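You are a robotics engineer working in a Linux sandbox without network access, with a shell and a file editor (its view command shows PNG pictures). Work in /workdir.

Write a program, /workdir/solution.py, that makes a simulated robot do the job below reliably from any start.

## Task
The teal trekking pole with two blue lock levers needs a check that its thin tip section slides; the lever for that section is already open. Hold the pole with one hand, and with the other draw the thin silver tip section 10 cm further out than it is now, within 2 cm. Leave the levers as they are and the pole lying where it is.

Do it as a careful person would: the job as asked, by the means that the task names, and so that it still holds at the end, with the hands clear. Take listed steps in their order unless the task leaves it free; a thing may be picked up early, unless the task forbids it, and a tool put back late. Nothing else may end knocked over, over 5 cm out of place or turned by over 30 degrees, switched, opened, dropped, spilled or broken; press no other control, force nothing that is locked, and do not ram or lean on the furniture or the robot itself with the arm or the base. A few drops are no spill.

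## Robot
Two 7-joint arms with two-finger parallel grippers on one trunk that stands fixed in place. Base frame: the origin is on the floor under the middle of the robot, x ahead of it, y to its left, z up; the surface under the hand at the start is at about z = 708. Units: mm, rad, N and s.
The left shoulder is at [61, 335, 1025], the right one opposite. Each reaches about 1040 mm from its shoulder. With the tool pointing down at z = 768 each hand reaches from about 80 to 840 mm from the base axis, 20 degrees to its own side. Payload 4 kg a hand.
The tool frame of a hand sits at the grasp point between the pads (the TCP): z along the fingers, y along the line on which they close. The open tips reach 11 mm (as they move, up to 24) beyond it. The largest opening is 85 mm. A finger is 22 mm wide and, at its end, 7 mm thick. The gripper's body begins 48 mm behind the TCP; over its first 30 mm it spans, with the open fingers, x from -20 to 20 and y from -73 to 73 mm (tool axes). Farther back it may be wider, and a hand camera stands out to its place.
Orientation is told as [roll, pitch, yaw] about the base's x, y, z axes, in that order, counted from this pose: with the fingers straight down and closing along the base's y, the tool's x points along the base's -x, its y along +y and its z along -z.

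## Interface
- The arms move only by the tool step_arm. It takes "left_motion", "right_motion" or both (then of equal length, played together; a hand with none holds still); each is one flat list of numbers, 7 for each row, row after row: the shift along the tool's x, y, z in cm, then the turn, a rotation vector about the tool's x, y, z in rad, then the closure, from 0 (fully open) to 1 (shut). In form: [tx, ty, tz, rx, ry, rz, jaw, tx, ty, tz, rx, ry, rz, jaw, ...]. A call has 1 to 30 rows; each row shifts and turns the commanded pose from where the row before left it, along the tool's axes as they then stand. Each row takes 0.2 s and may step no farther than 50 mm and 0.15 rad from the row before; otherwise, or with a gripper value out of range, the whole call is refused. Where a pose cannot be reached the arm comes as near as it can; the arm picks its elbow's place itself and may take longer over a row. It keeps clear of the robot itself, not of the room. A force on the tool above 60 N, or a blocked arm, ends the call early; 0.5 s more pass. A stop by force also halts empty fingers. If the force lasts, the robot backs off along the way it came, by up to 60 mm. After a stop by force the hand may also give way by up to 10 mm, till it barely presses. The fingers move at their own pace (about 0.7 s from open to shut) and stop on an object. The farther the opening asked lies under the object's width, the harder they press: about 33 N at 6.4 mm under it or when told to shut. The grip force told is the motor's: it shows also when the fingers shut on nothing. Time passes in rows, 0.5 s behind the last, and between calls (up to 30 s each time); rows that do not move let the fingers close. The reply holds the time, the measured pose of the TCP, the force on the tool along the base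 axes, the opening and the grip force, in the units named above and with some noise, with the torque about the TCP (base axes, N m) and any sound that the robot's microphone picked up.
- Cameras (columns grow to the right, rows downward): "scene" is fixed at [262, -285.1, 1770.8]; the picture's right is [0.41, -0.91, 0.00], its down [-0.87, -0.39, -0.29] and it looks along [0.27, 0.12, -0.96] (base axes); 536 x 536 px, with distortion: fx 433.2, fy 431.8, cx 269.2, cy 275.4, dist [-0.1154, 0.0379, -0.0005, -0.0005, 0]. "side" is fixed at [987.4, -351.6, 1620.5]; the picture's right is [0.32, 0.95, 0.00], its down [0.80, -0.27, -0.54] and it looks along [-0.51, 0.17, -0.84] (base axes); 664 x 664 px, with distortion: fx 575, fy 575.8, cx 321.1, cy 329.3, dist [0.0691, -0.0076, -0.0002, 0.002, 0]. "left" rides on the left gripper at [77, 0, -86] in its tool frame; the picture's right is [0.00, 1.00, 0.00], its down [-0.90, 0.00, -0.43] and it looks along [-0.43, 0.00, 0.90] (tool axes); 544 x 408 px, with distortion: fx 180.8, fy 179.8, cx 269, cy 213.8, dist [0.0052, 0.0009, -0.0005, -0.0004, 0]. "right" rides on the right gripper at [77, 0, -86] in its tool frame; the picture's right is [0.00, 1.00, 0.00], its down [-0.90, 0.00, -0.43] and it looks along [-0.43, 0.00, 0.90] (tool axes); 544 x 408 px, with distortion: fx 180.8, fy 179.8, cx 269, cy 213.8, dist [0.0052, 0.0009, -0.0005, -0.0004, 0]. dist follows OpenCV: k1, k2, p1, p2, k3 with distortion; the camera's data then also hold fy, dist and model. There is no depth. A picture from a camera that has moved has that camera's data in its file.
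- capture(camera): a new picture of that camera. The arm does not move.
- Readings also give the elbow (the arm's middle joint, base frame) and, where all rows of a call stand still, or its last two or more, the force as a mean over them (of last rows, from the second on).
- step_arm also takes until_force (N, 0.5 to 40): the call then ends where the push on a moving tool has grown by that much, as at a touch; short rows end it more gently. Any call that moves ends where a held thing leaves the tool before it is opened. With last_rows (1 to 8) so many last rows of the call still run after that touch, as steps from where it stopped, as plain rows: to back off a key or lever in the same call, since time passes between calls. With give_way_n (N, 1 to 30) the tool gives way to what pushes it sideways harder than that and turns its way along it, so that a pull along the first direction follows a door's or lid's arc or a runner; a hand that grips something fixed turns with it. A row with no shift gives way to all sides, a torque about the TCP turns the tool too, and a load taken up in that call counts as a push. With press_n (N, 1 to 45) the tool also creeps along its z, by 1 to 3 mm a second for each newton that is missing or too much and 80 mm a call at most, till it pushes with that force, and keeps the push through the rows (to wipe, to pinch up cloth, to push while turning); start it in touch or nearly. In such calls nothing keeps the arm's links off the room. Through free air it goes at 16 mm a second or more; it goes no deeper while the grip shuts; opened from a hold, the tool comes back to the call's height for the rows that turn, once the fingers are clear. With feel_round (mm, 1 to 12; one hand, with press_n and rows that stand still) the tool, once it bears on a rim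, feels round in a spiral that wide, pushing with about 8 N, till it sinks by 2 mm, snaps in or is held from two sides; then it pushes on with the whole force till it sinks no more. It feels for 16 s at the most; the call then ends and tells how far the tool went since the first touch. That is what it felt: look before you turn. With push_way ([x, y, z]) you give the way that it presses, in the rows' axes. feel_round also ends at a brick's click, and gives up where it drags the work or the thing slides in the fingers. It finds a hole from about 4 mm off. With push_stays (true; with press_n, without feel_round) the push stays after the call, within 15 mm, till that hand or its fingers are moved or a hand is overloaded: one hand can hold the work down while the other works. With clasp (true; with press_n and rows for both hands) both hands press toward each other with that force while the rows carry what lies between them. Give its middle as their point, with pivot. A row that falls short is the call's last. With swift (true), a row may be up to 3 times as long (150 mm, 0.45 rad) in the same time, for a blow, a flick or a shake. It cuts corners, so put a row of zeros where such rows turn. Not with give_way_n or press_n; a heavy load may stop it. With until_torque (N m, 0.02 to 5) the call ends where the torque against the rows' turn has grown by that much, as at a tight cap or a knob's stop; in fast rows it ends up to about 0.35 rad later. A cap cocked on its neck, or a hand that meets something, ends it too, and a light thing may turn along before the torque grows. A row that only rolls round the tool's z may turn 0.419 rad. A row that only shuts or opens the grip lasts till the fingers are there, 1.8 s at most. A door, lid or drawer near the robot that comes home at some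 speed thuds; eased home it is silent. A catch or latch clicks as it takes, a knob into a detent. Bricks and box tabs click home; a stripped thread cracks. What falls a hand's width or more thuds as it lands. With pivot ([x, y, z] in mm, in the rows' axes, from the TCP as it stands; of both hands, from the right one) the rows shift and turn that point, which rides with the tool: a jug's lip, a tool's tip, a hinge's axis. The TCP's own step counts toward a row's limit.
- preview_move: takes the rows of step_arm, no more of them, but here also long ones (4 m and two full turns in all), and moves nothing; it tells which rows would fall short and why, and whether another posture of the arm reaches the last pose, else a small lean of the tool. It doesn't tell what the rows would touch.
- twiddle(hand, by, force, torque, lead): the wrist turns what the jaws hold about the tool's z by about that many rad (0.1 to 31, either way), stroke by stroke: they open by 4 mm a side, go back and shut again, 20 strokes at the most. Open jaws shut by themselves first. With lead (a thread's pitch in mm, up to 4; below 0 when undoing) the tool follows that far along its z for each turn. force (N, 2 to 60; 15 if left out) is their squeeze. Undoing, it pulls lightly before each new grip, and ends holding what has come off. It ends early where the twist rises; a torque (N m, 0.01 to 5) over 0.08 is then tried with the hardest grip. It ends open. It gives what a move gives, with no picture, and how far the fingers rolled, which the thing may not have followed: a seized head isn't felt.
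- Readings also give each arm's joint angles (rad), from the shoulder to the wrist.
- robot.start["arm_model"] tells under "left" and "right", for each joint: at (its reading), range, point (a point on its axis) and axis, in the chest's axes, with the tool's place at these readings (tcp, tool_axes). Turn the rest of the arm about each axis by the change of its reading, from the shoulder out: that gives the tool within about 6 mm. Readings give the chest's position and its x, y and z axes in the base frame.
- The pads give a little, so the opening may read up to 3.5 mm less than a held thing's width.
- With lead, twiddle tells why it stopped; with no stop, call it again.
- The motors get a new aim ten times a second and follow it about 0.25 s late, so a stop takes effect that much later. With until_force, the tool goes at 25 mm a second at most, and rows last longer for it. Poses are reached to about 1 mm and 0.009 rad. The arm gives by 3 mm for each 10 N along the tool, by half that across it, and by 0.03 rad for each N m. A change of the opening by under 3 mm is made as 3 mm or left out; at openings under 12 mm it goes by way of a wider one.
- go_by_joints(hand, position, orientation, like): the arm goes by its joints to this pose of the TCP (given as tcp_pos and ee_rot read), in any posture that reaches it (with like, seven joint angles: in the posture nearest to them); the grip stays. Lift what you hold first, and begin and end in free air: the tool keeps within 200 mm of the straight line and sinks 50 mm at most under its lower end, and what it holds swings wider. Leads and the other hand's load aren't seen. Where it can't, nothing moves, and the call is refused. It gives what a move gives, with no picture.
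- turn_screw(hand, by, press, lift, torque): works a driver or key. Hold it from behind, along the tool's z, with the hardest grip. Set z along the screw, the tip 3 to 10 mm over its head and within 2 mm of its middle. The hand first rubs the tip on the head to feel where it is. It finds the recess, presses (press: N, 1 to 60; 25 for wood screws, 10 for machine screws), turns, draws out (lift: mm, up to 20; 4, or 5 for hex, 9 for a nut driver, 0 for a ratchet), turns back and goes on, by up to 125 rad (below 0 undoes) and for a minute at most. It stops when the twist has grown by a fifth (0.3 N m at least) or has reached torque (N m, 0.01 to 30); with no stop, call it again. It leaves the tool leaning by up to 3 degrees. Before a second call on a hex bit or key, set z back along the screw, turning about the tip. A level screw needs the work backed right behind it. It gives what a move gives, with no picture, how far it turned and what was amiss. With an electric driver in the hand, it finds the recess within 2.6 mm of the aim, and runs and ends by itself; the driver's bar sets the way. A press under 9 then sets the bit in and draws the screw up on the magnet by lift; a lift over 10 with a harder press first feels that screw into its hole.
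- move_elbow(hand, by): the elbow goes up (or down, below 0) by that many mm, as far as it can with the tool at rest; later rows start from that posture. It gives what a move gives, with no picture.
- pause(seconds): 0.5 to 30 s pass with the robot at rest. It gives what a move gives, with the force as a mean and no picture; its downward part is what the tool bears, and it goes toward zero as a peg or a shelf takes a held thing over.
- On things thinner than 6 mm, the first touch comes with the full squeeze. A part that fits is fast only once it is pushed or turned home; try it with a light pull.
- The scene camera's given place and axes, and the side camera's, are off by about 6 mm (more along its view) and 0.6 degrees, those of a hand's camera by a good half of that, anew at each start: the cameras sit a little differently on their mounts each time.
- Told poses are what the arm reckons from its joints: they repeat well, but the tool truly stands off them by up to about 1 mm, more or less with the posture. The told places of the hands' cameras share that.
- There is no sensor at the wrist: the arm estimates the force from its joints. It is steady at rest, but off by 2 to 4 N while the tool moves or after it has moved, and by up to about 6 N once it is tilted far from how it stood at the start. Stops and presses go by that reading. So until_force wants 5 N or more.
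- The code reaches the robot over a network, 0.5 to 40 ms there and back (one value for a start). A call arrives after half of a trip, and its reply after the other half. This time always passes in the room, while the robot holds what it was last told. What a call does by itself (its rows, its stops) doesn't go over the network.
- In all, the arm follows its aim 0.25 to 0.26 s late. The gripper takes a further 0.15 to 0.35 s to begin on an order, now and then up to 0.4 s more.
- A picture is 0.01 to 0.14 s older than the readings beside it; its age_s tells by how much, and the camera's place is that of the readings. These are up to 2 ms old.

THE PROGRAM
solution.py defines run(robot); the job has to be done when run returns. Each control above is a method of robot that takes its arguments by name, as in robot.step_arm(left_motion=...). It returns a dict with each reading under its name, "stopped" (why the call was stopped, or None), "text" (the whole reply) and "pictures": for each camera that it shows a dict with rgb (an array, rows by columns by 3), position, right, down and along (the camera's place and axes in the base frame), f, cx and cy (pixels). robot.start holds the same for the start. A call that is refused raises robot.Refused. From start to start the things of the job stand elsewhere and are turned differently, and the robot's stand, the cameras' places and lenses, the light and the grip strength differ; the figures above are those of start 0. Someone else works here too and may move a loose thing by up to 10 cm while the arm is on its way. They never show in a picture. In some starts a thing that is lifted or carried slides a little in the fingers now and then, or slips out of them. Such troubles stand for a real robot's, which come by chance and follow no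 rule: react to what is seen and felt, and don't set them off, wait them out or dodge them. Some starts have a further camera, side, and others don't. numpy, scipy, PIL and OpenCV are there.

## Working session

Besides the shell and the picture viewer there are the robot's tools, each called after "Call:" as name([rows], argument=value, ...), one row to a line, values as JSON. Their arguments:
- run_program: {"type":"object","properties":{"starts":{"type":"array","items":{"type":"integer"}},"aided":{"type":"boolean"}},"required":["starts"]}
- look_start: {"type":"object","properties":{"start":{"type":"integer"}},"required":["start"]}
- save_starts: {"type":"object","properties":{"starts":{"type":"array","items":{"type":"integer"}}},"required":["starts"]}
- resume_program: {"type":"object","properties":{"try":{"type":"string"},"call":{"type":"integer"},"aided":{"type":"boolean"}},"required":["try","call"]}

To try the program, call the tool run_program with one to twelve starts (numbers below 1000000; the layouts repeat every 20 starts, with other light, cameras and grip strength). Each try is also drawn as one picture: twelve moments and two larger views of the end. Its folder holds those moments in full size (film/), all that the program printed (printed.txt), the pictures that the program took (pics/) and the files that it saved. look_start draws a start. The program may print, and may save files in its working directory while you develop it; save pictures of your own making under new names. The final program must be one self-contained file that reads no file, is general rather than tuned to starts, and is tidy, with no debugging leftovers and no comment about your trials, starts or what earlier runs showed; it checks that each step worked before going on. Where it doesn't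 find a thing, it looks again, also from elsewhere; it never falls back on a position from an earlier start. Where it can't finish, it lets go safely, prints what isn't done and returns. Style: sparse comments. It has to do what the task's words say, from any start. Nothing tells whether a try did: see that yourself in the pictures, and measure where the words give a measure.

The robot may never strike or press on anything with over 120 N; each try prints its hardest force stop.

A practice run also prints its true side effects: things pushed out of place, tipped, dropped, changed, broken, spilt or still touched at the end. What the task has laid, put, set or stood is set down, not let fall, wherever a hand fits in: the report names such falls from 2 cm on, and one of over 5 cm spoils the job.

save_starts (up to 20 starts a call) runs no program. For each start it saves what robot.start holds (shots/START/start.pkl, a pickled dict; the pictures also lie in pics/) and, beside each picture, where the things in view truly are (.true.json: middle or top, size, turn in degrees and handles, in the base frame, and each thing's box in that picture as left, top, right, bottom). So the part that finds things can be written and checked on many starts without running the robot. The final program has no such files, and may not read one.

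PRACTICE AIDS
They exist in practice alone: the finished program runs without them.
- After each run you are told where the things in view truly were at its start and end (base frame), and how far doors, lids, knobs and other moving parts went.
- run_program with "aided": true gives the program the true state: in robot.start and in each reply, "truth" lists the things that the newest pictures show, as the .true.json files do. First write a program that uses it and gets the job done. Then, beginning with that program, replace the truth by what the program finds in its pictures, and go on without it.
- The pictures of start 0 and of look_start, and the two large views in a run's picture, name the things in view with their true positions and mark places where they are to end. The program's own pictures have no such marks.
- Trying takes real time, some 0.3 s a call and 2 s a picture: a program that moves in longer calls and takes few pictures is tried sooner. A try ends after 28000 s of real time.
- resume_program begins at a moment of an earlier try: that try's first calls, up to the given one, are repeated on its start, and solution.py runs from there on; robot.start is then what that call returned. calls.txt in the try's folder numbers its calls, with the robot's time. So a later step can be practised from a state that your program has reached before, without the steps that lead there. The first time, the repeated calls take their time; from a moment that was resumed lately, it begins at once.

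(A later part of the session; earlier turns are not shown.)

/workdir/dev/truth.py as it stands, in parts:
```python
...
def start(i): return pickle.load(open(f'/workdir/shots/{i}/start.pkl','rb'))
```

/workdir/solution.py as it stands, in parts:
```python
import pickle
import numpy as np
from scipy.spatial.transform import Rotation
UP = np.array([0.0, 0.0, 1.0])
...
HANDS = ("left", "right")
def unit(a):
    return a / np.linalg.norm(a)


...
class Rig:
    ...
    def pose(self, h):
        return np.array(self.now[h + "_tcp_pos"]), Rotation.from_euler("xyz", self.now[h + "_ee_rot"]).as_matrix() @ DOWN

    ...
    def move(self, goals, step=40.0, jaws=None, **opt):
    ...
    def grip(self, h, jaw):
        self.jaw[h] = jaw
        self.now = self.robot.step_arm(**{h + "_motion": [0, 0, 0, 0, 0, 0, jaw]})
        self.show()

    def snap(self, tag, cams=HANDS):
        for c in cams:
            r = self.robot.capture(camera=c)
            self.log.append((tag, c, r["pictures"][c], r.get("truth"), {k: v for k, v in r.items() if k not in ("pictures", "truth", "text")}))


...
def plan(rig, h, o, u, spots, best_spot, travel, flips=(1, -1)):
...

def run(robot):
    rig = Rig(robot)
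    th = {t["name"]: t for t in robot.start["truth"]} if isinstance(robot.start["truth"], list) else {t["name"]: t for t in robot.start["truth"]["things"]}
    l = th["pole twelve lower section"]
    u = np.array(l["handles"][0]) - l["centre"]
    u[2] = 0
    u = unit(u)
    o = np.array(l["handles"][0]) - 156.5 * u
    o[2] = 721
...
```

Call:
run_program(starts=[0], aided=true)

```text
start 0: the program ran to its end; ended at 29 s after 34 calls; force stops 0; side effects: none; picture: runs/002_start0/film.png
truly, at the start (base frame, mm): number twelve trekking pole middle [550.0, -391.0, 728.0], turned 81.0 degrees; pole twelve lower section middle [583.0, -165.0, 721.0], slid to 100.0 (shut 0.0, open 330.0); pole twelve middle section middle [563.0, -289.0, 722.0], slid to 0.0 (shut 0.0, open 340.0); pole twelve worn upper lever handle middle [593.0, -155.0, 735.0], turned to -0.0 degrees (shut 0.0, open 110.0); wrist strap middle [511.0, -605.0, 723.0]; pole twelve worn lower lever handle middle [612.0, -116.0, 741.0], turned to 110.0 degrees (shut 0.0, open 110.0); wrist strap middle [843.0, 71.0, 715.0]; spares drawer middle [612.0, -275.0, 593.0], slid to 0.0 (shut 0.0, open 300.0); tool drawer middle [612.0, 262.0, 593.0], slid to 0.0 (shut 0.0, open 300.0)
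truly, at the end (base frame, mm): number twelve trekking pole middle [551.0, -391.0, 728.0], turned 81.0 degrees; pole twelve lower section middle [599.0, -69.0, 721.0], slid to 197.9 (shut 0.0, open 330.0); pole twelve middle section middle [564.0, -289.0, 722.0], slid to 0.0 (shut 0.0, open 340.0); pole twelve worn upper lever handle middle [593.0, -154.0, 735.0], turned to -0.0 degrees (shut 0.0, open 110.0); pole twelve worn lower lever handle middle [612.0, -116.0, 741.0], turned to 110.0 degrees (shut 0.0, open 110.0); wrist strap middle [843.0, 71.0, 715.0]; spares drawer middle [612.0, -275.0, 593.0], slid to 0.0 (shut 0.0, open 300.0); wrist strap middle [864.0, -12.0, 716.0]; wrist strap middle [876.0, -86.0, 716.0]; wrist strap middle [513.0, -605.0, 723.0]; tool drawer middle [612.0, 262.0, 593.0], slid to 0.0 (shut 0.0, open 300.0); wrist strap middle [837.0, -155.0, 715.0]; wrist strap middle [931.0, 32.0, 730.0]; wrist strap middle [874.0, -245.0, 716.0]; wrist strap middle [936.0, -45.0, 730.0]; wrist strap middle [911.0, -284.0, 726.0]
truly, parts that move: pole twelve lower section slides from 0 (shut) to 330 (open) mm: 100 at the start, 100 to 197.9 on the way, 197.9 at the end; pole twelve middle section slides from 0 (shut) to 340 (open) mm: 0 at the start, 0 to 0 on the way, 0 at the end; pole twelve worn upper lever handle turns from 0 (shut) to 110 (open) degrees: -0 at the start, -0 to -0 on the way, -0 at the end; pole twelve worn lower lever handle turns from 0 (shut) to 110 (open) degrees: 110 at the start, 110 to 110 on the way, 110 at the end; spares drawer slides from 0 (shut) to 300 (open) mm: 0 at the start, 0 to 0 on the way, 0 at the end; tool drawer slides from 0 (shut) to 300 (open) mm: 0 at the start, 0 to 0 on the way, 0 at the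 end
35  1.68 -0.45  0.66 -1.4 ] [375.0, -251.2, 1292.0]
time_s: 22.1
left_tcp_pos: [618.5, 54.7, 733.9]
left_ee_rot: [-0.003, 0.002, 1.41]
left_wrist_force: [-0.3, -2.4, 1.0]
left_ft_torque: [-0.11, 0.17, -0.22]
left_width: 13.7
left_finger_force: 32.7
left_joint angles: [0.391, 1.073, -0.141, 1.133, 0.154, 0.942, 1.182]
left_elbow: [402.9, 193.9, 1227.0]
right_tcp_pos: [559.6, -308.1, 733.8]
right_ee_rot: [-0.003, 0.0, 1.416]
right_wrist_force: [0.3, 3.4, -0.5]
right_ft_torque: [0.1, -0.33, 0.06]
right_width: 17.9
right_finger_force: 32.8
right_joint angles: [0.264, 0.876, 0.354, 1.682, -0.447, 0.661, -1.396]
right_elbow: [375.0, -251.2, 1292.0]
left joints allow a turn about the tool's z of: [2.269, -4.887]
chest position: [0.1, 0.1, 1024.7]
chest axes: [[1.0, 0.0, 0.0], [0.0, 1.0, 0.0], [0.0, 0.0, 1.0]]
t 23.3 stopped None pics []
   left [618.8, 57.1, 733.0]  [0.001, -0.007, 1.419] F [0.3, 0.1, -0.6] w 42.9 0.1 [ 0.39  1.08 -0.13  1.13  0.15  0.95  1.18] [404.1, 193.0, 1224.9]
   right [559.3, -310.1, 733.8]  [-0.003, 0.002, 1.414] F [0.4, -0.7, -0.3] w 17.6 32.9 [ 0.26  0.88  0.36  1.68 -0.45  0.66 -1.4 ] [375.0, -252.0, 1292.1]
t 24.5 stopped None pics []
   left [618.0, 54.8, 844.2] [-0.1 -0.5  0.2] [-0.002, 0.0, 1.41] F [1.0, -0.1, -1.6] w 42.9 0.1 [ 0.38  0.93 -0.16  1.06  0.14  1.16  1.19] [373.0, 209.1, 1277.9]
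   right [559.4, -309.7, 733.8]  [-0.003, 0.002, 1.414] F [0.4, -0.9, -0.1] w 17.6 32.6 [ 0.26  0.88  0.36  1.68 -0.45  0.66 -1.4 ] [375.0, -252.0, 1292.1]
t 26.2 stopped None pics []
   left [618.1, 54.9, 843.8]  [-0.003, 0.0, 1.41] F [0.6, 0.2, -1.7] w 85.0 0.0 [ 0.38  0.93 -0.16  1.07  0.14  1.15  1.19] [373.2, 208.9, 1279.0]
   right [559.6, -309.6, 733.6]  [-0.003, 0.002, 1.416] F [0.7, 0.3, -0.2] w 17.6 33.4 [ 0.26  0.88  0.36  1.68 -0.45  0.66 -1.4 ] [375.0, -252.0, 1292.1]
t 27.6 stopped None pics []
   left [618.1, 54.9, 843.8]  [-0.003, 0.0, 1.41] F [0.6, 0.2, -1.7] w 85.0 0.1 [ 0.38  0.93 -0.16  1.07  0.14  1.15  1.19] [373.2, 208.9, 1279.0]
   right [559.6, -309.6, 733.6]  [-0.003, 0.002, 1.414] F [0.9, 0.1, -0.5] w 47.2 0.1 [ 0.26  0.88  0.36  1.68 -0.45  0.66 -1.4 ] [375.0, -250.9, 1292.0]
t 28.9 stopped None pics []
   left [618.1, 54.8, 843.7]  [-0.003, 0.0, 1.41] F [0.5, 0.4, -1.6] w 85.0 0.0 [ 0.38  0.93 -0.16  1.07  0.14  1.16  1.19] [373.2, 208.9, 1278.0]
   right [560.2, -310.4, 844.6] [ 0.3 -0.3  0.6] [-0.003, 0.002, 1.416] F [0.8, 0.9, -0.2] w 47.2 0.1 [ 0.32  0.69  0.45  1.62 -0.35  0.91 -1.47] [318.0, -250.9, 1348.1]
```

```bash
cd /workdir; ls runs/* ; ls runs/002_start0/pics | head -30; head -c 7000 runs/002_start0/printed.txt
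```

```text
calls.txt
film
film.png
log.pkl
pics
printed.txt
solution.py
000_left.json
000_left.png
000_right.json
000_right.png
000_scene.json
000_scene.png
000_side.json
000_side.png
002_left.json
002_left.png
003_right.json
003_right.png
004_scene.json
004_scene.png
006_left.json
006_left.png
007_right.json
007_right.png
016_left.json
016_left.png
017_right.json
017_right.png
019_left.json
019_left.png
020_right.json
020_right.png
026_left.json
026_left.png
027_right.json
027_right.png
plan right [ 2.0000e-02 -2.0000e+02  0.0000e+00  0.0000e+00  5.1454e+02] -1
plan left [  0.    70.     0.     0.   673.34] -1
t 2.9 stopped None pics []
   left [602.5, -43.0, 844.3] [0.1 0.4 0.3] [0.003, -0.002, 1.417] F [0.7, 0.5, -0.3] w 85.0 0.0 [ 0.56  1.03 -0.13  0.84  0.11  1.28  1.07] [368.1, 145.1, 1243.1]
   right [559.7, -310.3, 843.0] [-0.2 -0.2 -1. ] [0.004, -0.004, 1.416] F [0.3, 1.0, 0.6] w 85.0 0.1 [ 0.3   0.69  0.44  1.62 -0.35  0.92 -1.46] [319.9, -254.2, 1347.0]
t 4.5 stopped None pics []
   left [602.2, -44.3, 773.9] [-0.2 -0.9 -0.1] [-0.005, 0.0, 1.409] F [0.2, 1.1, -1.1] w 42.9 0.0 [ 0.56  1.1  -0.13  0.92  0.13  1.13  1.07] [380.9, 137.1, 1217.0]
   right [560.0, -310.3, 774.8] [ 0.1 -0.2  0.8] [-0.002, 0.004, 1.414] F [2.2, 0.8, 0.7] w 47.2 0.1 [ 0.28  0.8   0.39  1.67 -0.41  0.75 -1.43] [354.1, -250.9, 1315.0]
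t 6.5 stopped None pics []
   left [602.2, -44.3, 774.1]  [-0.005, 0.0, 1.409] F [0.2, 1.1, -1.1] w 42.9 0.1 [ 0.56  1.1  -0.13  0.92  0.13  1.13  1.07] [380.9, 137.1, 1217.0]
   right [560.4, -309.7, 738.2] [ 0.5  0.4 -0.8] [-0.002, 0.004, 1.414] F [0.0, 0.0, 1.5] w 47.2 0.0 [ 0.26  0.87  0.36  1.67 -0.44  0.68 -1.4 ] [373.9, -251.0, 1294.0]
t 9.2 stopped stopped in row 11 (right hand): the force on the tool changed by as much as was asked; the commanded pose now lies on the row's line, as far along as the tool got pics []
   left [602.2, -44.3, 774.2]  [-0.005, 0.0, 1.409] F [0.2, 1.1, -1.1] w 42.9 0.0 [ 0.56  1.1  -0.13  0.92  0.13  1.13  1.07] [380.9, 137.1, 1217.0]
   right [560.7, -310.2, 729.0] [ 0.8 -0.1  7. ] [0.003, -0.004, 1.407] F [0.0, 0.6, 1.3] w 47.2 0.2 [ 0.25  0.89  0.35  1.67 -0.45  0.66 -1.4 ] [379.0, -253.0, 1288.0]
time_s: 9.2
left_tcp_pos: [602.2, -44.3, 774.2]
left_ee_rot: [-0.005, 0.0, 1.409]
left_wrist_force: [0.2, 1.1, -1.1]
left_ft_torque: [-0.14, 0.11, -0.09]
left_width: 42.9
left_finger_force: 0.0
left_joint angles: [0.555, 1.1, -0.126, 0.916, 0.126, 1.127, 1.066]
left_elbow: [380.9, 137.1, 1217.0]
right_tcp_pos: [560.7, -310.2, 729.0]
right_ee_rot: [0.003, -0.004, 1.407]
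right_wrist_force: [0.0, 0.6, 1.3]
right_ft_torque: [-0.17, -0.07, 0.08]
right_width: 47.2
right_finger_force: 0.2
right_joint angles: [0.253, 0.89, 0.351, 1.67, -0.452, 0.665, -1.396]
right_elbow: [379.0, -253.0, 1288.0]
right joints allow a turn about the tool's z of: [2.094, -5.76]
chest position: [0.1, 0.1, 1024.7]
chest axes: [[1.0, 0.0, 0.0], [0.0, 1.0, 0.0], [0.0, 0.0, 1.0]]
stopped in row 11 (right hand): the force on the tool changed by as much as was asked; the commanded pose now lies on the row's line, as far along as the tool got
t 10.2 stopped None pics []
   left [602.2, -44.3, 774.2]  [-0.005, 0.0, 1.409] F [0.2, 1.1, -1.1] w 42.9 0.0 [ 0.56  1.1  -0.13  0.92  0.13  1.13  1.07] [380.9, 137.1, 1217.0]
   right [560.7, -310.3, 729.0]  [0.003, -0.004, 1.405] F [0.0, 0.3, 1.0] w 47.2 0.6 [ 0.25  0.89  0.35  1.67 -0.45  0.66 -1.4 ] [378.9, -254.1, 1288.0]
t 10.9 stopped None pics []
   left [602.2, -44.4, 774.2]  [-0.005, 0.0, 1.409] F [0.2, 1.1, -1.0] w 42.9 0.1 [ 0.56  1.1  -0.13  0.92  0.13  1.13  1.07] [380.9, 137.1, 1217.0]
   right [559.5, -309.8, 733.1] [-0.4  0.3 -0.9] [-0.002, 0.005, 1.414] F [0.0, 0.6, 0.1] w 47.2 0.1 [ 0.26  0.88  0.36  1.68 -0.44  0.66 -1.4 ] [376.0, -251.0, 1291.8]
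t 12.3 stopped None pics []
   left [602.2, -44.4, 774.2]  [-0.005, 0.0, 1.409] F [0.2, 1.1, -1.1] w 42.9 0.1 [ 0.56  1.1  -0.13  0.92  0.13  1.13  1.07] [380.9, 137.1, 1217.0]
   right [558.9, -309.6, 733.6]  [0.0, 0.004, 1.415] F [-1.1, 0.7, 0.2] w 17.9 32.7 [ 0.26  0.88  0.36  1.68 -0.44  0.66 -1.4 ] [375.1, -251.0, 1291.7]
t 14.4 stopped None pics []
   left [602.6, -43.1, 734.0] [0.2 0.3 0. ] [-0.004, 0.0, 1.409] F [1.7, 0.5, 0.5] w 42.9 0.1 [ 0.55  1.15 -0.12  0.93  0.13  1.06  1.06] [390.1, 132.1, 1195.9]
   right [559.1, -309.6, 733.6]  [-0.002, 0.004, 1.415] F [-0.7, 1.0, 0.4] w 17.9 32.1 [ 0.26  0.88  0.36  1.68 -0.44  0.66 -1.4 ] [375.1, -251.0, 1291.7]
t 16.1 stopped None pics []
   left [602.6, -43.2, 734.3]  [-0.005, 0.0, 1.41] F [1.5, 0.4, 0.9] w 14.0 32.7 [ 0.55  1.15 -0.12  0.93  0.13  1.06  1.06] [390.1, 132.1, 1195.9]
   right [559.3, -309.7, 733.6]  [-0.002, 0.005, 1.414] F [-0.1, 0.8, 0.0] w 17.6 33.1 [ 0.26  0.88  0.36  1.68 -0.44  0.66 -1.4 ] [375.1, -251.0, 1291.7]
t 17.3 stopped None pics []
   left [603.1, -35.7, 734.2] [-0.9 -2.2  0.2] [0.003, 0.002, 1.412] F [1.0, -3.7, 0.4] w 13.7 33.0 [ 0.54  1.15 -0.13  0.94  0.13  1.06  1.07] [391.9, 137.0, 1198.1]
   right [559.3, -308.1, 733.9]  [0.0, 0.004, 1.415] F [0.2, 2.5, -0.1] w 17.6 33.0 [ 0.27  0.88  0.36  1.68 -0.44  0.67 -1.4 ] [375.1, -249.8, 1292.0]
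t 18.6 stopped None pics []
   left [606.9, -13.0, 734.3] [-0.2  0.8  0.3] [0.003, 0.002, 1.414] F [1.1, -2.7, 0.4] w 13.7 33.5 [ 0.5   1.13 -0.13  1.    0.13  1.03  1.1 ] [395.2, 150.9, 1206.0]
   right [559.5, -308.1, 733.8]  [0.0, 0.004, 1.415] F [0.5, 2.5, -0.3] w 17.6 32.7 [ 0.26  0.88  0.36  1.68 -0.44  0.67 -1.4 ] [375.1, -249.8, 1292.0]
t 20.1 stopped None pics []
   left [611.9, 15.7, 734.4] [ 0.1 -0.1  0.4] [0.0, 0.0, 1.412] F [1.6, -3.6, 2.4] w 13.7 33.0 [ 0.46  1.1  -0.13  1.06  0.14  0.99  1.13] [399.0, 169.2, 1216.1]
   right [559.5, -308.1, 733.8]  [-0.003, 0.002, 1.416] F [-1.0, 2.1, -0.4] w 17.9 32.7 [ 0.26  0.88  0.36  1.68 -0.45  0.66 -1.4 ] [375.0, -251.2, 1292.0]
t 22.1 stopped None pics []
   left [618.5, 54.7, 733.9] [ 0.4 -0.6 -0.1] [-0.003, 0.002, 1.41] F [-0.3, -2.4, 1.0] w 13.7 32.7 [ 0.39  1.07 -0.14  1.13  0.15  0.94  1.18] [402.9, 193.9, 1227.0]
   right [559.6, -308.1, 733.8]  [-0.003, 0.0, 1.416] F [0.3, 3.4, -0.5] w 17.9 32.8 [ 0.26  0.88  0.35  1.68 -0.45  0.66 -1.4 ] [375.0, -251.2, 1292.0]
time_s: 22.1
left_tcp_pos: [618.5, 54.7, 733.9]
left_ee_rot: [-0.003, 0.002, 1.41]
left_wrist_force: [-0.3, -2.4, 1.0]
left_ft_torque: [-0.11, 0.17, -0.22]
left_width: 13.7
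left_finger_force: 32.7
left_joint angles: [0.391, 1.073, -0.141, 1.133, 0.154, 0.942, 1.182]
left_elbow: [402.9, 193.9, 1227.0]
right_tcp_pos: [559.6, -308.1, 733.8]
right_ee_rot: [-0.003, 0.0, 1.416]
right_wrist_force: [0.3, 3.4, -0.5]
right_ft_torque: [0.1, -0.33, 0.06]
right_width: 17.9
right_finger_force: 32.8
right_joint angles: [0.264, 0.876, 0.354, 1.682, -0.447, 0.661, -1.396]
right_elbow: [375.0, -251.2, 1292.0]
left joints allow a turn about the tool's z of: [2.269, -4.887]
chest position: [0.1, 0.1, 1024.7]
chest axes: [[1.0, 0.0, 0.0], [0.0, 1.0, 0.0], [0.0, 0.0, 1.0]]
t 23.3 stopped None pics []
   left [618.8, 57.1, 733.0]  [0.001, -0.007, 1.419] F [0.3, 0.1, -0.6] w 42.9 0.1 [ 0.39  1.08 -0.13  1.13  0.15  0.95  1.18] [404.1, 193.0, 1224.9]
   right [559.3, -310.1, 733.8]  [-0.003, 0.002, 1.414] F [0.4, -0.7, -0.3] w 17.6 32.9 [ 0.26  0.88  0.36  1.68 -0.45  0.66 -1.4 ] [375.0, -252.0, 1292.1]
t 24.5 stopped None pics []
   left [618.0, 54.8, 844.2] [-0.1 -0.5  0.2] [-0.002, 0.0, 1.41] F [1.0, -0.1, -1.6] w 42.9 0.1 [ 0.38  0.93 -0.16  1.06  0.14  1.16  1.19] [373.0, 209.1, 1277.9]
   right [559.4, -309.7, 733.
```

View /workdir/runs/002_start0/film.png

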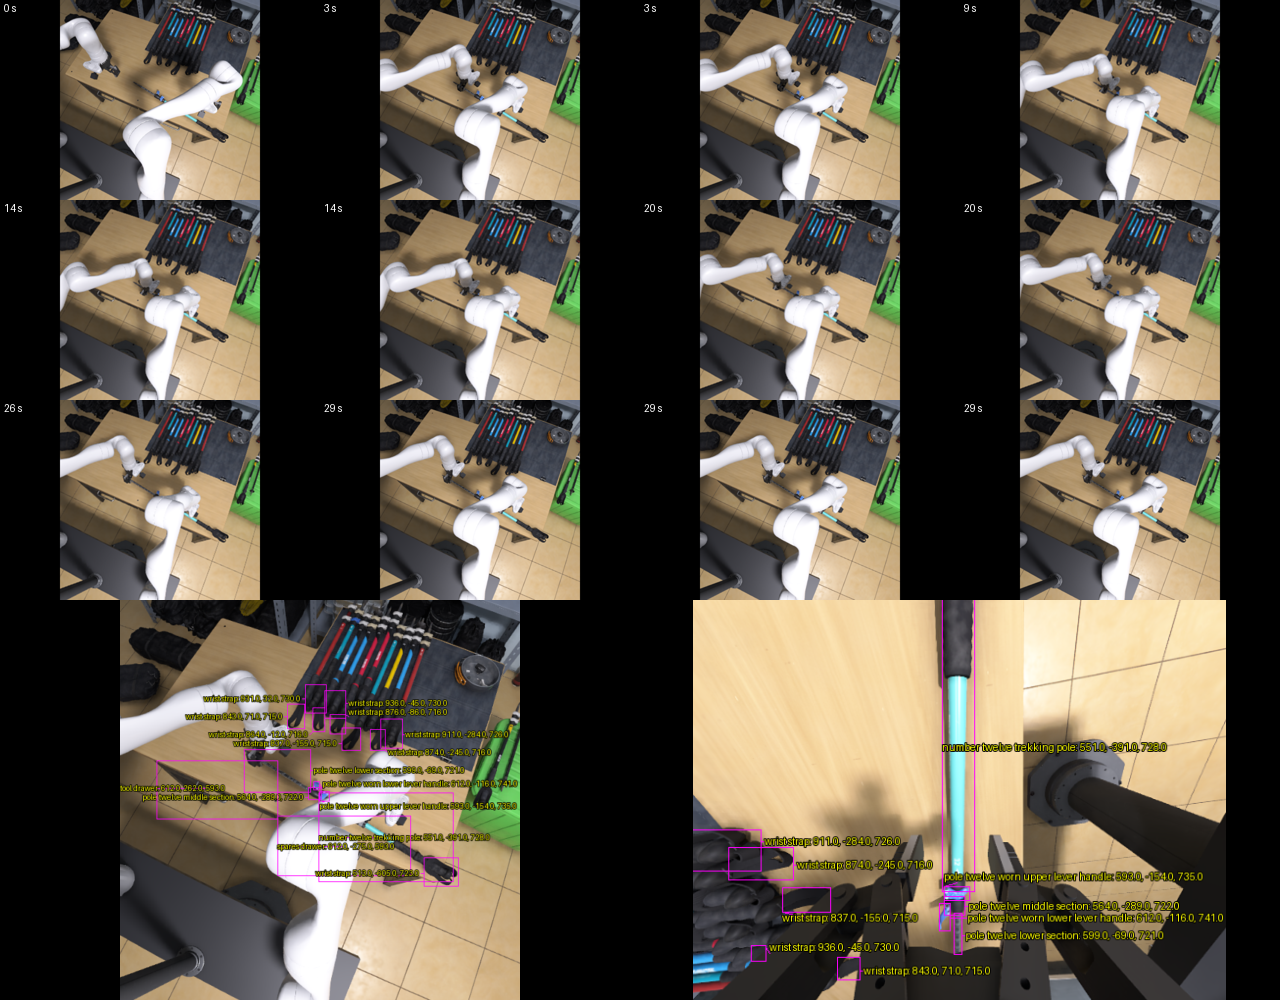

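```bash
cd /workdir; cat > dev/sheet.py <<'E'
import sys,pickle,cv2,numpy as np
log=pickle.load(open(sys.argv[1]+'/log.pkl','rb'))
tags=sys.argv[2].split(',') if len(sys.argv)>2 else None
ims=[]
for e in log:
    tag,c,p=e[:3]
    if c in('left','right') and (tags is None or tag in tags):
        im=p['rgb'][:,:,::-1].copy(); cv2.putText(im,tag+' '+c,(5,20),0,0.6,(255,0,255),2); ims.append(im)
while len(ims)%3: ims.append(ims[0]*0)
cv2.imwrite('dev/s.png',np.vstack([np.hstack(ims[k:k+3]) for k in range(0,len(ims),3)]))
E
python3 dev/sheet.py runs/002_start0 hover,low,straddle,gripped,pulled,after
```

```text
(no output)
```

View /workdir/dev/s.png

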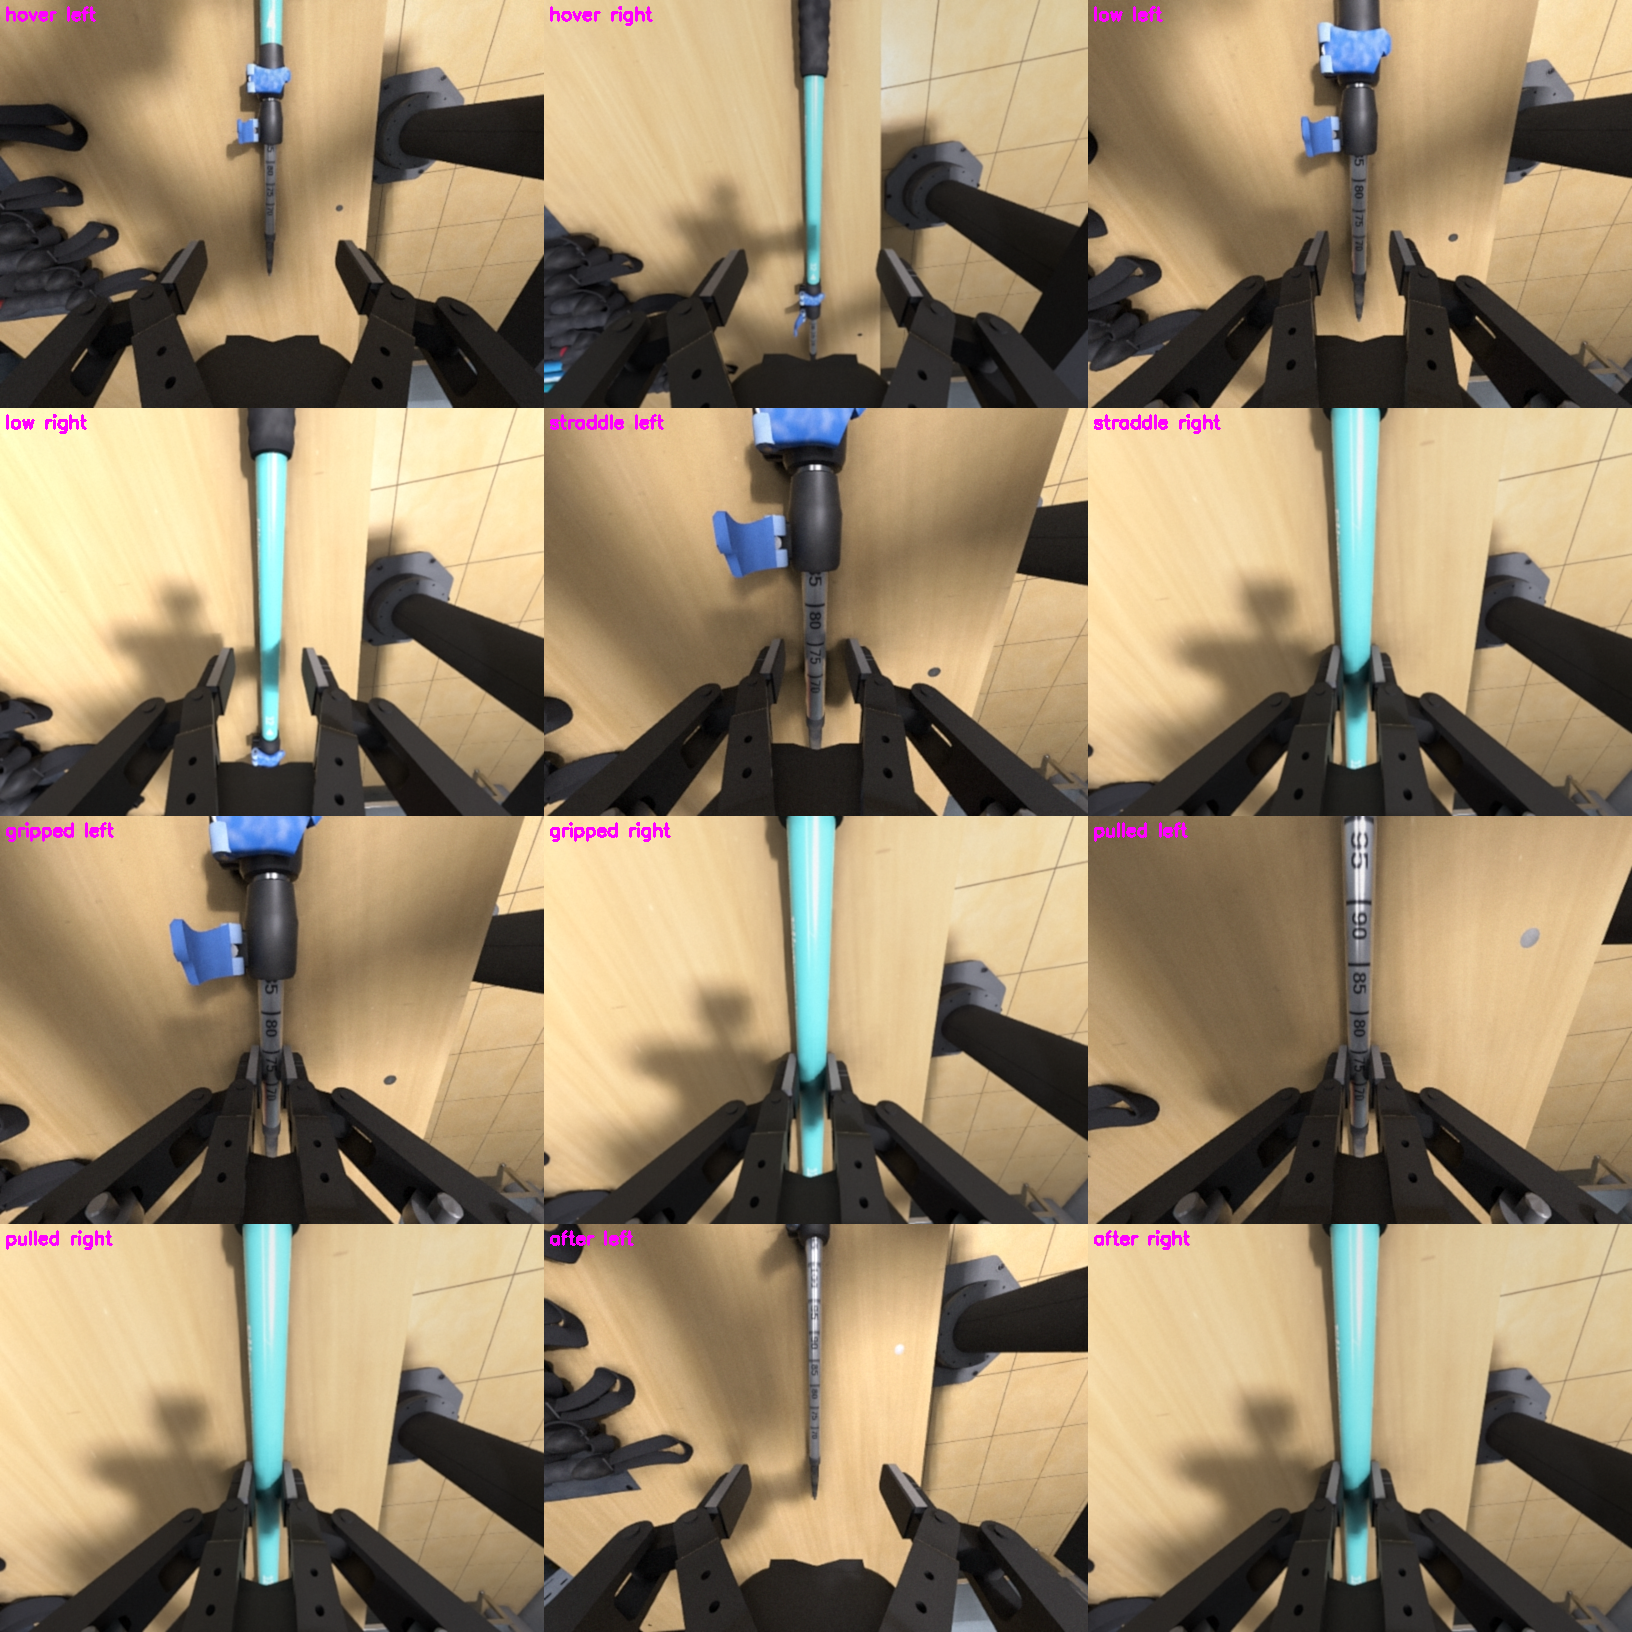

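```bash
cd /workdir; python3 - <<'E'
s=open('solution.py').read()
s=s.replace('''import pickle
import numpy as np''','''import pickle, builtins
_f = open("trace.txt", "w")
def print(*a): builtins.print(*a, file=_f, flush=True)
import numpy as np''')
a=s.index('def run(robot)')
s=s[:a]+'''def true_pole(truth):
    th = {t["name"]: t for t in (truth if isinstance(truth, list) else truth["things"])}
    if "pole twelve lower section" not in th:
        return None
    l = th["pole twelve lower section"]
    u = np.array(l["handles"][0]) - l["centre"]
    u[2] = 0
    u = unit(u)
    o = np.array(l["handles"][0]) - (56.5 + l["now"]) * u
    o[2] = 721
    return o, u


def run(robot):
    rig = Rig(robot)
    o, u = true_pole(robot.start["truth"])
    pull, hold = HANDS if u[1] > 0 else HANDS[::-1]
    def moved(tag, cams=HANDS):
        nonlocal o, u
        n = len(rig.log)
        rig.snap(tag, cams)
        for e in rig.log[n:]:
            t = true_pole(e[3])
            if t and np.linalg.norm(t[0] - o) > 6:
                builtins.print("MOVED", tag, o.round(), t[0].round(), u.round(2), t[1].round(2))
                o, u = t
                return True
    while True:
        G = {hold: plan(rig, hold, o, u, range(-280, -160, 20), -200, 0, (-1,)), pull: plan(rig, pull, o, u, (60, 70, 80), 70, 100, (-1,))}
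        up = lambda h, d, s=0: (G[h][0] + d * UP + s * u, G[h][1])
        rig.move({h: up(h, 110) for h in HANDS})
        if moved("hover", HANDS + ("scene",)):
            continue
        rig.move({pull: up(pull, 90, 100)})
        if moved("ahead", (pull,)):
            continue
        rig.move({h: up(h, 40) for h in HANDS}, jaws={hold: 0.45, pull: 0.5})
        if moved("low"):
            rig.move({h: up(h, 110) for h in HANDS}, jaws={hold: 0, pull: 0})
            continue
        break
    rig.move({hold: up(hold, 5)}, step=8, until_force=8)
    rig.move({hold: up(hold, -12)}, step=1.5, until_force=7)
    p, R = rig.pose(hold)
    builtins.print("touch", np.round(p[2] + 21 * R[2, 2] - 11 * abs(R[2, 0]) - 30.6 * abs(R[2, 1]), 1), R[2].round(2))
    rig.move({hold: up(hold, 0)}, step=8)
    rig.grip(hold, 1.0)
    rig.move({pull: up(pull, 0)}, step=8, until_force=8)
    moved("straddle", (pull,))
    rig.grip(pull, 1.0)
    moved("gripped")
    rig.move({pull: up(pull, 0, 100)}, step=6)
    moved("pulled")
    rig.grip(pull, 0.5)
    rig.move({pull: up(pull, 110, 100)})
    rig.grip(pull, 0.0)
    moved("after", (pull,))
    rig.move({pull: up(pull, 90, 200)})
    moved("afterahead", (pull,))
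    rig.move({pull: up(pull, 110, 0)})
    moved("afterback", (pull,))
    rig.grip(hold, 0.45)
    rig.move({hold: up(hold, 110)})
    moved("end", (hold, "scene"))
    rig.log.append(("start", "start", {k: v for k, v in robot.start.items()}))
    pickle.dump(rig.log, open("log.pkl", "wb"))
'''
open('solution.py','w').write(s)
E
```

```text
(no output)
```

Call:
run_program(starts=[2,3,8,9,13,18], aided=true)

```text
start 2: the program ran to its end; ended at 36 s after 34 calls; force stops 0; side effects: none; picture: runs/003_start2/film.png
truly, at the start (base frame, mm): number twelve trekking pole middle [670.0, -101.0, 729.0], turned 73.0 degrees; pole twelve lower section middle [734.0, 118.0, 721.0], slid to 100.0 (shut 0.0, open 330.0); pole twelve middle section middle [697.0, -2.0, 722.0], slid to 0.0 (shut 0.0, open 340.0); wrist strap middle [603.0, -307.0, 724.0]; pole twelve worn upper lever handle middle [745.0, 127.0, 735.0], turned to -0.0 degrees (shut 0.0, open 110.0); pole twelve worn lower lever handle middle [769.0, 163.0, 741.0], turned to 110.0 degrees (shut 0.0, open 110.0); wrist strap middle [893.0, -29.0, 715.0]; wrist strap middle [914.0, -112.0, 716.0]; wrist strap middle [887.0, -255.0, 715.0]; tool drawer middle [662.0, 162.0, 593.0], slid to 0.0 (shut 0.0, open 300.0)
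truly, at the end (base frame, mm): number twelve trekking pole middle [671.0, -101.0, 729.0], turned 73.0 degrees; pole twelve lower section middle [763.0, 210.0, 721.0], slid to 196.1 (shut 0.0, open 330.0); pole twelve worn lower lever handle middle [770.0, 163.0, 741.0], turned to 110.0 degrees (shut 0.0, open 110.0); pole twelve middle section middle [698.0, -2.0, 722.0], slid to 0.0 (shut 0.0, open 340.0); worn lower lock lever middle [766.0, 164.0, 728.0], turned 73.0 degrees; pole twelve worn upper lever handle middle [746.0, 127.0, 735.0], turned to -0.0 degrees (shut 0.0, open 110.0); wrist strap middle [893.0, -29.0, 715.0]; wrist strap middle [914.0, -112.0, 716.0]; tool drawer middle [662.0, 162.0, 593.0], slid to 0.0 (shut 0.0, open 300.0); wrist strap middle [926.0, -186.0, 716.0]; wrist strap middle [981.0, -68.0, 730.0]; wrist strap middle [604.0, -308.0, 724.0]; wrist strap middle [887.0, -255.0, 715.0]; wrist strap middle [986.0, -145.0, 730.0]; wrist strap middle [924.0, -345.0, 716.0]; wrist strap middle [984.0, -299.0, 731.0]
truly, parts that move: pole twelve lower section slides from 0 (shut) to 330 (open) mm: 100 at the start, 100 to 196.1 on the way, 196.1 at the end; pole twelve middle section slides from 0 (shut) to 340 (open) mm: 0 at the start, 0 to 0 on the way, 0 at the end; pole twelve worn upper lever handle turns from 0 (shut) to 110 (open) degrees: -0 at the start, -0 to -0 on the way, -0 at the end; pole twelve worn lower lever handle turns from 0 (shut) to 110 (open) degrees: 110 at the start, 110 to 110 on the way, 110 at the end; tool drawer slides from 0 (shut) to 300 (open) mm: 0 at the start, 0 to 0 on the way, 0 at the end; spares drawer slides from 0 (shut) to 300 (open) mm: 0 at the start, 0 to 0 on the way, 0 at the end
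touch 708.3 [-0.05  0.   -1.  ]

start 3: the program ran to its end; ended at 36 s after 34 calls; force stops 0; side effects: none; picture: runs/003_start3/film.png
truly, at the start (base frame, mm): number twelve trekking pole middle [690.0, 59.0, 729.0], turned -82.0 degrees; pole twelve lower section middle [724.0, -167.0, 721.0], slid to 100.0 (shut 0.0, open 330.0); pole twelve middle section middle [707.0, -43.0, 722.0], slid to 0.0 (shut 0.0, open 340.0); wrist strap middle [665.0, 274.0, 724.0]; pole twelve worn upper lever handle middle [717.0, -180.0, 735.0], turned to -0.0 degrees (shut 0.0, open 110.0); pole twelve worn lower lever handle middle [710.0, -222.0, 741.0], turned to 110.0 degrees (shut 0.0, open 110.0)
truly, at the end (base frame, mm): number twelve trekking pole middle [691.0, 59.0, 729.0], turned -83.0 degrees; pole twelve lower section middle [737.0, -264.0, 721.0], slid to 198.2 (shut 0.0, open 330.0); pole twelve worn lower lever handle middle [711.0, -222.0, 741.0], turned to 110.0 degrees (shut 0.0, open 110.0); pole twelve middle section middle [708.0, -43.0, 722.0], slid to 0.0 (shut 0.0, open 340.0); pole twelve worn upper lever handle middle [718.0, -180.0, 735.0], turned to -0.0 degrees (shut 0.0, open 110.0); wrist strap middle [937.0, -205.0, 715.0]; spares drawer middle [712.0, -325.0, 593.0], slid to 0.0 (shut 0.0, open 300.0); wrist strap middle [974.0, -296.0, 716.0]; wrist strap middle [943.0, 21.0, 715.0]; wrist strap middle [964.0, -62.0, 716.0]; wrist strap middle [666.0, 275.0, 724.0]; wrist strap middle [1011.0, -334.0, 726.0]; wrist strap middle [976.0, -136.0, 716.0]; wrist strap middle [1034.0, -249.0, 731.0]; tool drawer middle [712.0, 212.0, 593.0], slid to 0.0 (shut 0.0, open 300.0); wrist strap middle [1031.0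, -18.0, 730.0]
truly, parts that move: pole twelve lower section slides from 0 (shut) to 330 (open) mm: 100 at the start, 100 to 198.2 on the way, 198.2 at the end; pole twelve middle section slides from 0 (shut) to 340 (open) mm: 0 at the start, 0 to 0 on the way, 0 at the end; pole twelve worn upper lever handle turns from 0 (shut) to 110 (open) degrees: -0 at the start, -0 to -0 on the way, -0 at the end; pole twelve worn lower lever handle turns from 0 (shut) to 110 (open) degrees: 110 at the start, 110 to 110 on the way, 110 at the end; spares drawer slides from 0 (shut) to 300 (open) mm: 0 at the start, 0 to 0 on the way, 0 at the end; tool drawer slides from 0 (shut) to 300 (open) mm: 0 at the start, 0 to 0 on the way, 0 at the end
touch 708.2 [-0.11  0.05 -0.99]

start 8: the program ran to its end; ended at 31 s after 33 calls; force stops 0; side effects: none; picture: runs/003_start8/film.png
truly, at the start (base frame, mm): number twelve trekking pole middle [794.0, 195.0, 729.0], turned -132.0 degrees; pole twelve lower section middle [644.0, 24.0, 721.0], slid to 100.0 (shut 0.0, open 330.0); pole twelve worn lower lever handle middle [593.0, -2.0, 741.0], turned to 110.0 degrees (shut 0.0, open 110.0); pole twelve lower thumb nut middle [597.0, -5.0, 711.0], turned -132.0 degrees; pole twelve worn upper lever handle middle [630.0, 20.0, 735.0], turned to -0.0 degrees (shut 0.0, open 110.0)
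truly, at the end (base frame, mm): number twelve trekking pole middle [793.0, 195.0, 729.0], turned -132.0 degrees; pole twelve lower section middle [578.0, -49.0, 721.0], slid to 198.7 (shut 0.0, open 330.0); pole twelve middle section middle [727.0, 117.0, 722.0], slid to 0.0 (shut 0.0, open 340.0); pole twelve worn lower lever handle middle [593.0, -2.0, 741.0], turned to 110.0 degrees (shut 0.0, open 110.0); pole twelve worn upper lever handle middle [629.0, 20.0, 735.0], turned to -0.0 degrees (shut 0.0, open 110.0); spares drawer middle [804.0, 80.0, 593.0], slid to 0.0 (shut 0.0, open 300.0); wrist strap middle [941.0, 355.0, 724.0]; wrist strap middle [1048.0, 7.0, 715.0]; wrist strap middle [1010.0, -84.0, 716.0]; wrist strap middle [1009.0, -138.0, 726.0]; wrist strap middle [1124.0, 27.0, 716.0]; wrist strap middle [1086.0, -94.0, 731.0]; wrist strap middle [1168.0, 88.0, 716.0]
truly, parts that move: pole twelve lower section slides from 0 (shut) to 330 (open) mm: 100 at the start, 100 to 198.7 on the way, 198.7 at the end; pole twelve worn lower lever handle turns from 0 (shut) to 110 (open) degrees: 110 at the start, 110 to 110 on the way, 110 at the end; pole twelve worn upper lever handle turns from 0 (shut) to 110 (open) degrees: -0 at the start, -0 to -0 on the way, -0 at the end; pole twelve middle section slides from 0 (shut) to 340 (open) mm: 0 at the start, 0 to 0 on the way, 0 at the end; spares drawer slides from 0 (shut) to 300 (open) mm: 0 at the start, 0 to 0 on the way, 0 at the end
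touch 709.0 [ 0.05  0.05 -1.  ]

start 9: the program ran to its end; ended at 35 s after 34 calls; force stops 0; side effects: none; picture: runs/003_start9/film.png
truly, at the start (base frame, mm): number twelve trekking pole middle [538.0, -49.0, 729.0], turned 103.0 degrees; pole twelve lower section middle [483.0, 172.0, 721.0], slid to 100.0 (shut 0.0, open 330.0); pole twelve middle section middle [512.0, 51.0, 722.0], slid to 0.0 (shut 0.0, open 340.0); pole twelve worn upper lever handle middle [489.0, 186.0, 735.0], turned to -0.0 degrees (shut 0.0, open 110.0); pole twelve worn lower lever handle middle [491.0, 229.0, 741.0], turned to 110.0 degrees (shut 0.0, open 110.0)
truly, at the end (base frame, mm): number twelve trekking pole middle [536.0, -49.0, 729.0], turned 103.0 degrees; pole twelve lower section middle [461.0, 267.0, 721.0], slid to 197.9 (shut 0.0, open 330.0); pole twelve middle section middle [511.0, 50.0, 722.0], slid to 0.0 (shut 0.0, open 340.0); pole twelve worn lower lever handle middle [491.0, 229.0, 741.0], turned to 110.0 degrees (shut 0.0, open 110.0); pole twelve worn upper lever handle middle [488.0, 186.0, 735.0], turned to -0.0 degrees (shut 0.0, open 110.0); tool drawer middle [612.0, 262.0, 593.0], slid to 0.0 (shut 0.0, open 300.0); wrist strap middle [581.0, -262.0, 724.0]; wrist strap middle [843.0, 71.0, 715.0]; wrist strap middle [864.0, -12.0, 716.0]; wrist strap middle [837.0, -155.0, 715.0]; wrist strap middle [876.0, -86.0, 716.0]; spares drawer middle [612.0, -275.0, 593.0], slid to 0.0 (shut 0.0, open 300.0); wrist strap middle [931.0, 32.0, 730.0]; wrist strap middle [936.0, -45.0, 730.0]
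truly, parts that move: pole twelve lower section slides from 0 (shut) to 330 (open) mm: 100 at the start, 100 to 197.9 on the way, 197.9 at the end; pole twelve middle section slides from 0 (shut) to 340 (open) mm: 0 at the start, 0 to 0 on the way, 0 at the end; pole twelve worn upper lever handle turns from 0 (shut) to 110 (open) degrees: -0 at the start, -0 to -0 on the way, -0 at the end; pole twelve worn lower lever handle turns from 0 (shut) to 110 (open) degrees: 110 at the start, 110 to 110 on the way, 110 at the end; tool drawer slides from 0 (shut) to 300 (open) mm: 0 at the start, 0 to 0 on the way, 0 at the end; spares drawer slides from 0 (shut) to 300 (open) mm: 0 at the start, 0 to 0 on the way, 0 at the end
touch 708.2 [ 0.  0. -1.]

start 13: the program ran to its end; ended at 37 s after 34 calls; force stops 0; side effects: none; picture: runs/003_start13/film.png
truly, at the start (base frame, mm): number twelve trekking pole middle [585.0, 227.0, 729.0], turned -76.0 degrees; pole twelve lower section middle [641.0, 7.0, 721.0], slid to 100.0 (shut 0.0, open 330.0); pole twelve middle section middle [612.0, 128.0, 722.0], slid to 0.0 (shut 0.0, open 340.0); pole twelve worn upper lever handle middle [636.0, -7.0, 735.0], turned to -0.0 degrees (shut 0.0, open 110.0); pole twelve worn lower lever handle middle [634.0, -50.0, 741.0], turned to 110.0 degrees (shut 0.0, open 110.0); wrist strap middle [537.0, 439.0, 724.0]; spares drawer middle [612.0, 225.0, 593.0], slid to 0.0 (shut 0.0, open 300.0); wrist strap middle [874.0, 255.0, 716.0]; wrist strap middle [837.0, 345.0, 715.0]; wrist strap middle [911.0, 216.0, 726.0]; wrist strap middle [935.0, 301.0, 731.0]; wrist strap middle [876.0, 414.0, 716.0]
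truly, at the end (base frame, mm): number twelve trekking pole middle [584.0, 226.0, 729.0], turned -76.0 degrees; pole twelve lower section middle [664.0, -86.0, 721.0], slid to 194.9 (shut 0.0, open 330.0); pole twelve middle section middle [611.0, 127.0, 722.0], slid to 0.0 (shut 0.0, open 340.0); pole twelve worn lower lever handle middle [634.0, -51.0, 741.0], turned to 110.0 degrees (shut 0.0, open 110.0); pole twelve worn upper lever handle middle [636.0, -8.0, 735.0], turned to -0.0 degrees (shut 0.0, open 110.0); spares drawer middle [612.0, 225.0, 593.0], slid to 0.0 (shut 0.0, open 300.0); wrist strap middle [874.0, 255.0, 716.0]; wrist strap middle [535.0, 438.0, 724.0]; wrist strap middle [837.0, 345.0, 715.0]; wrist strap middle [911.0, 216.0, 726.0]; wrist strap middle [935.0, 301.0, 731.0]; wrist strap middle [876.0, 414.0, 716.0]; wrist strap middle [864.0, 488.0, 716.0]
truly, parts that move: pole twelve lower section slides from 0 (shut) to 330 (open) mm: 100 at the start, 100 to 194.9 on the way, 194.9 at the end; pole twelve middle section slides from 0 (shut) to 340 (open) mm: 0 at the start, 0 to 0 on the way, 0 at the end; pole twelve worn upper lever handle turns from 0 (shut) to 110 (open) degrees: -0 at the start, -0 to -0 on the way, -0 at the end; pole twelve worn lower lever handle turns from 0 (shut) to 110 (open) degrees: 110 at the start, 110 to 110 on the way, 110 at the end; spares drawer slides from 0 (shut) to 300 (open) mm: 0 at the start, 0 to 0 on the way, 0 at the end
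touch 708.3 [ 0. -0. -1.]

start 18: the program ran to its end; ended at 33 s after 33 calls; force stops 0; side effects: none; picture: runs/003_start18/film.png
truly, at the start (base frame, mm): number twelve trekking pole middle [318.0, -665.0, 729.0], turned 60.0 degrees; pole twelve lower section middle [431.0, -467.0, 721.0], slid to 100.0 (shut 0.0, open 330.0); wrist strap middle [205.0, -851.0, 724.0]; pole twelve middle section middle [368.0, -575.0, 722.0], slid to 0.0 (shut 0.0, open 340.0); wrist strap middle [480.0, -898.0, 716.0]; spares drawer middle [274.0, -733.0, 593.0], slid to 0.0 (shut 0.0, open 300.0); wrist strap middle [479.0, -951.0, 726.0]; wrist strap middle [518.0, -807.0, 715.0]
truly, at the end (base frame, mm): number twelve trekking pole middle [319.0, -665.0, 729.0], turned 59.0 degrees; pole twelve lower section middle [479.0, -386.0, 721.0], slid to 194.8 (shut 0.0, open 330.0); pole twelve middle section middle [368.0, -575.0, 722.0], slid to 0.0 (shut 0.0, open 340.0); pole twelve worn lower lever handle middle [476.0, -432.0, 741.0], turned to 110.0 degrees (shut 0.0, open 110.0); pole twelve worn upper lever handle middle [445.0, -461.0, 735.0], turned to -0.0 degrees (shut 0.0, open 110.0); wrist strap middle [518.0, -807.0, 715.0]; spares drawer middle [274.0, -733.0, 593.0], slid to 0.0 (shut 0.0, open 300.0); tool drawer middle [654.0, -353.0, 593.0], slid to 0.0 (shut 0.0, open 300.0); wrist strap middle [205.0, -851.0, 724.0]; wrist strap middle [594.0, -786.0, 716.0]; wrist strap middle [638.0, -725.0, 716.0]; wrist strap middle [480.0, -898.0, 716.0]; wrist strap middle [681.0, -652.0, 715.0]; wrist strap middle [665.0, -800.0, 730.0]; wrist strap middle [555.0, -908.0, 731.0]; wrist strap middle [479.0, -951.0, 726.0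]
truly, parts that move: pole twelve lower section slides from 0 (shut) to 330 (open) mm: 100 at the start, 100 to 194.8 on the way, 194.8 at the end; pole twelve middle section slides from 0 (shut) to 340 (open) mm: 0 at the start, 0 to 0 on the way, 0 at the end; spares drawer slides from 0 (shut) to 300 (open) mm: 0 at the start, 0 to 0 on the way, 0 at the end; pole twelve worn lower lever handle turns from 0 (shut) to 110 (open) degrees: 110 at the start, 110 to 110 on the way, 110 at the end; pole twelve worn upper lever handle turns from 0 (shut) to 110 (open) degrees: -0 at the start, -0 to -0 on the way, -0 at the end; tool drawer slides from 0 (shut) to 300 (open) mm: 0 at the start, 0 to 0 on the way, 0 at the end
touch 707.9 [ 0.  0. -1.]
```

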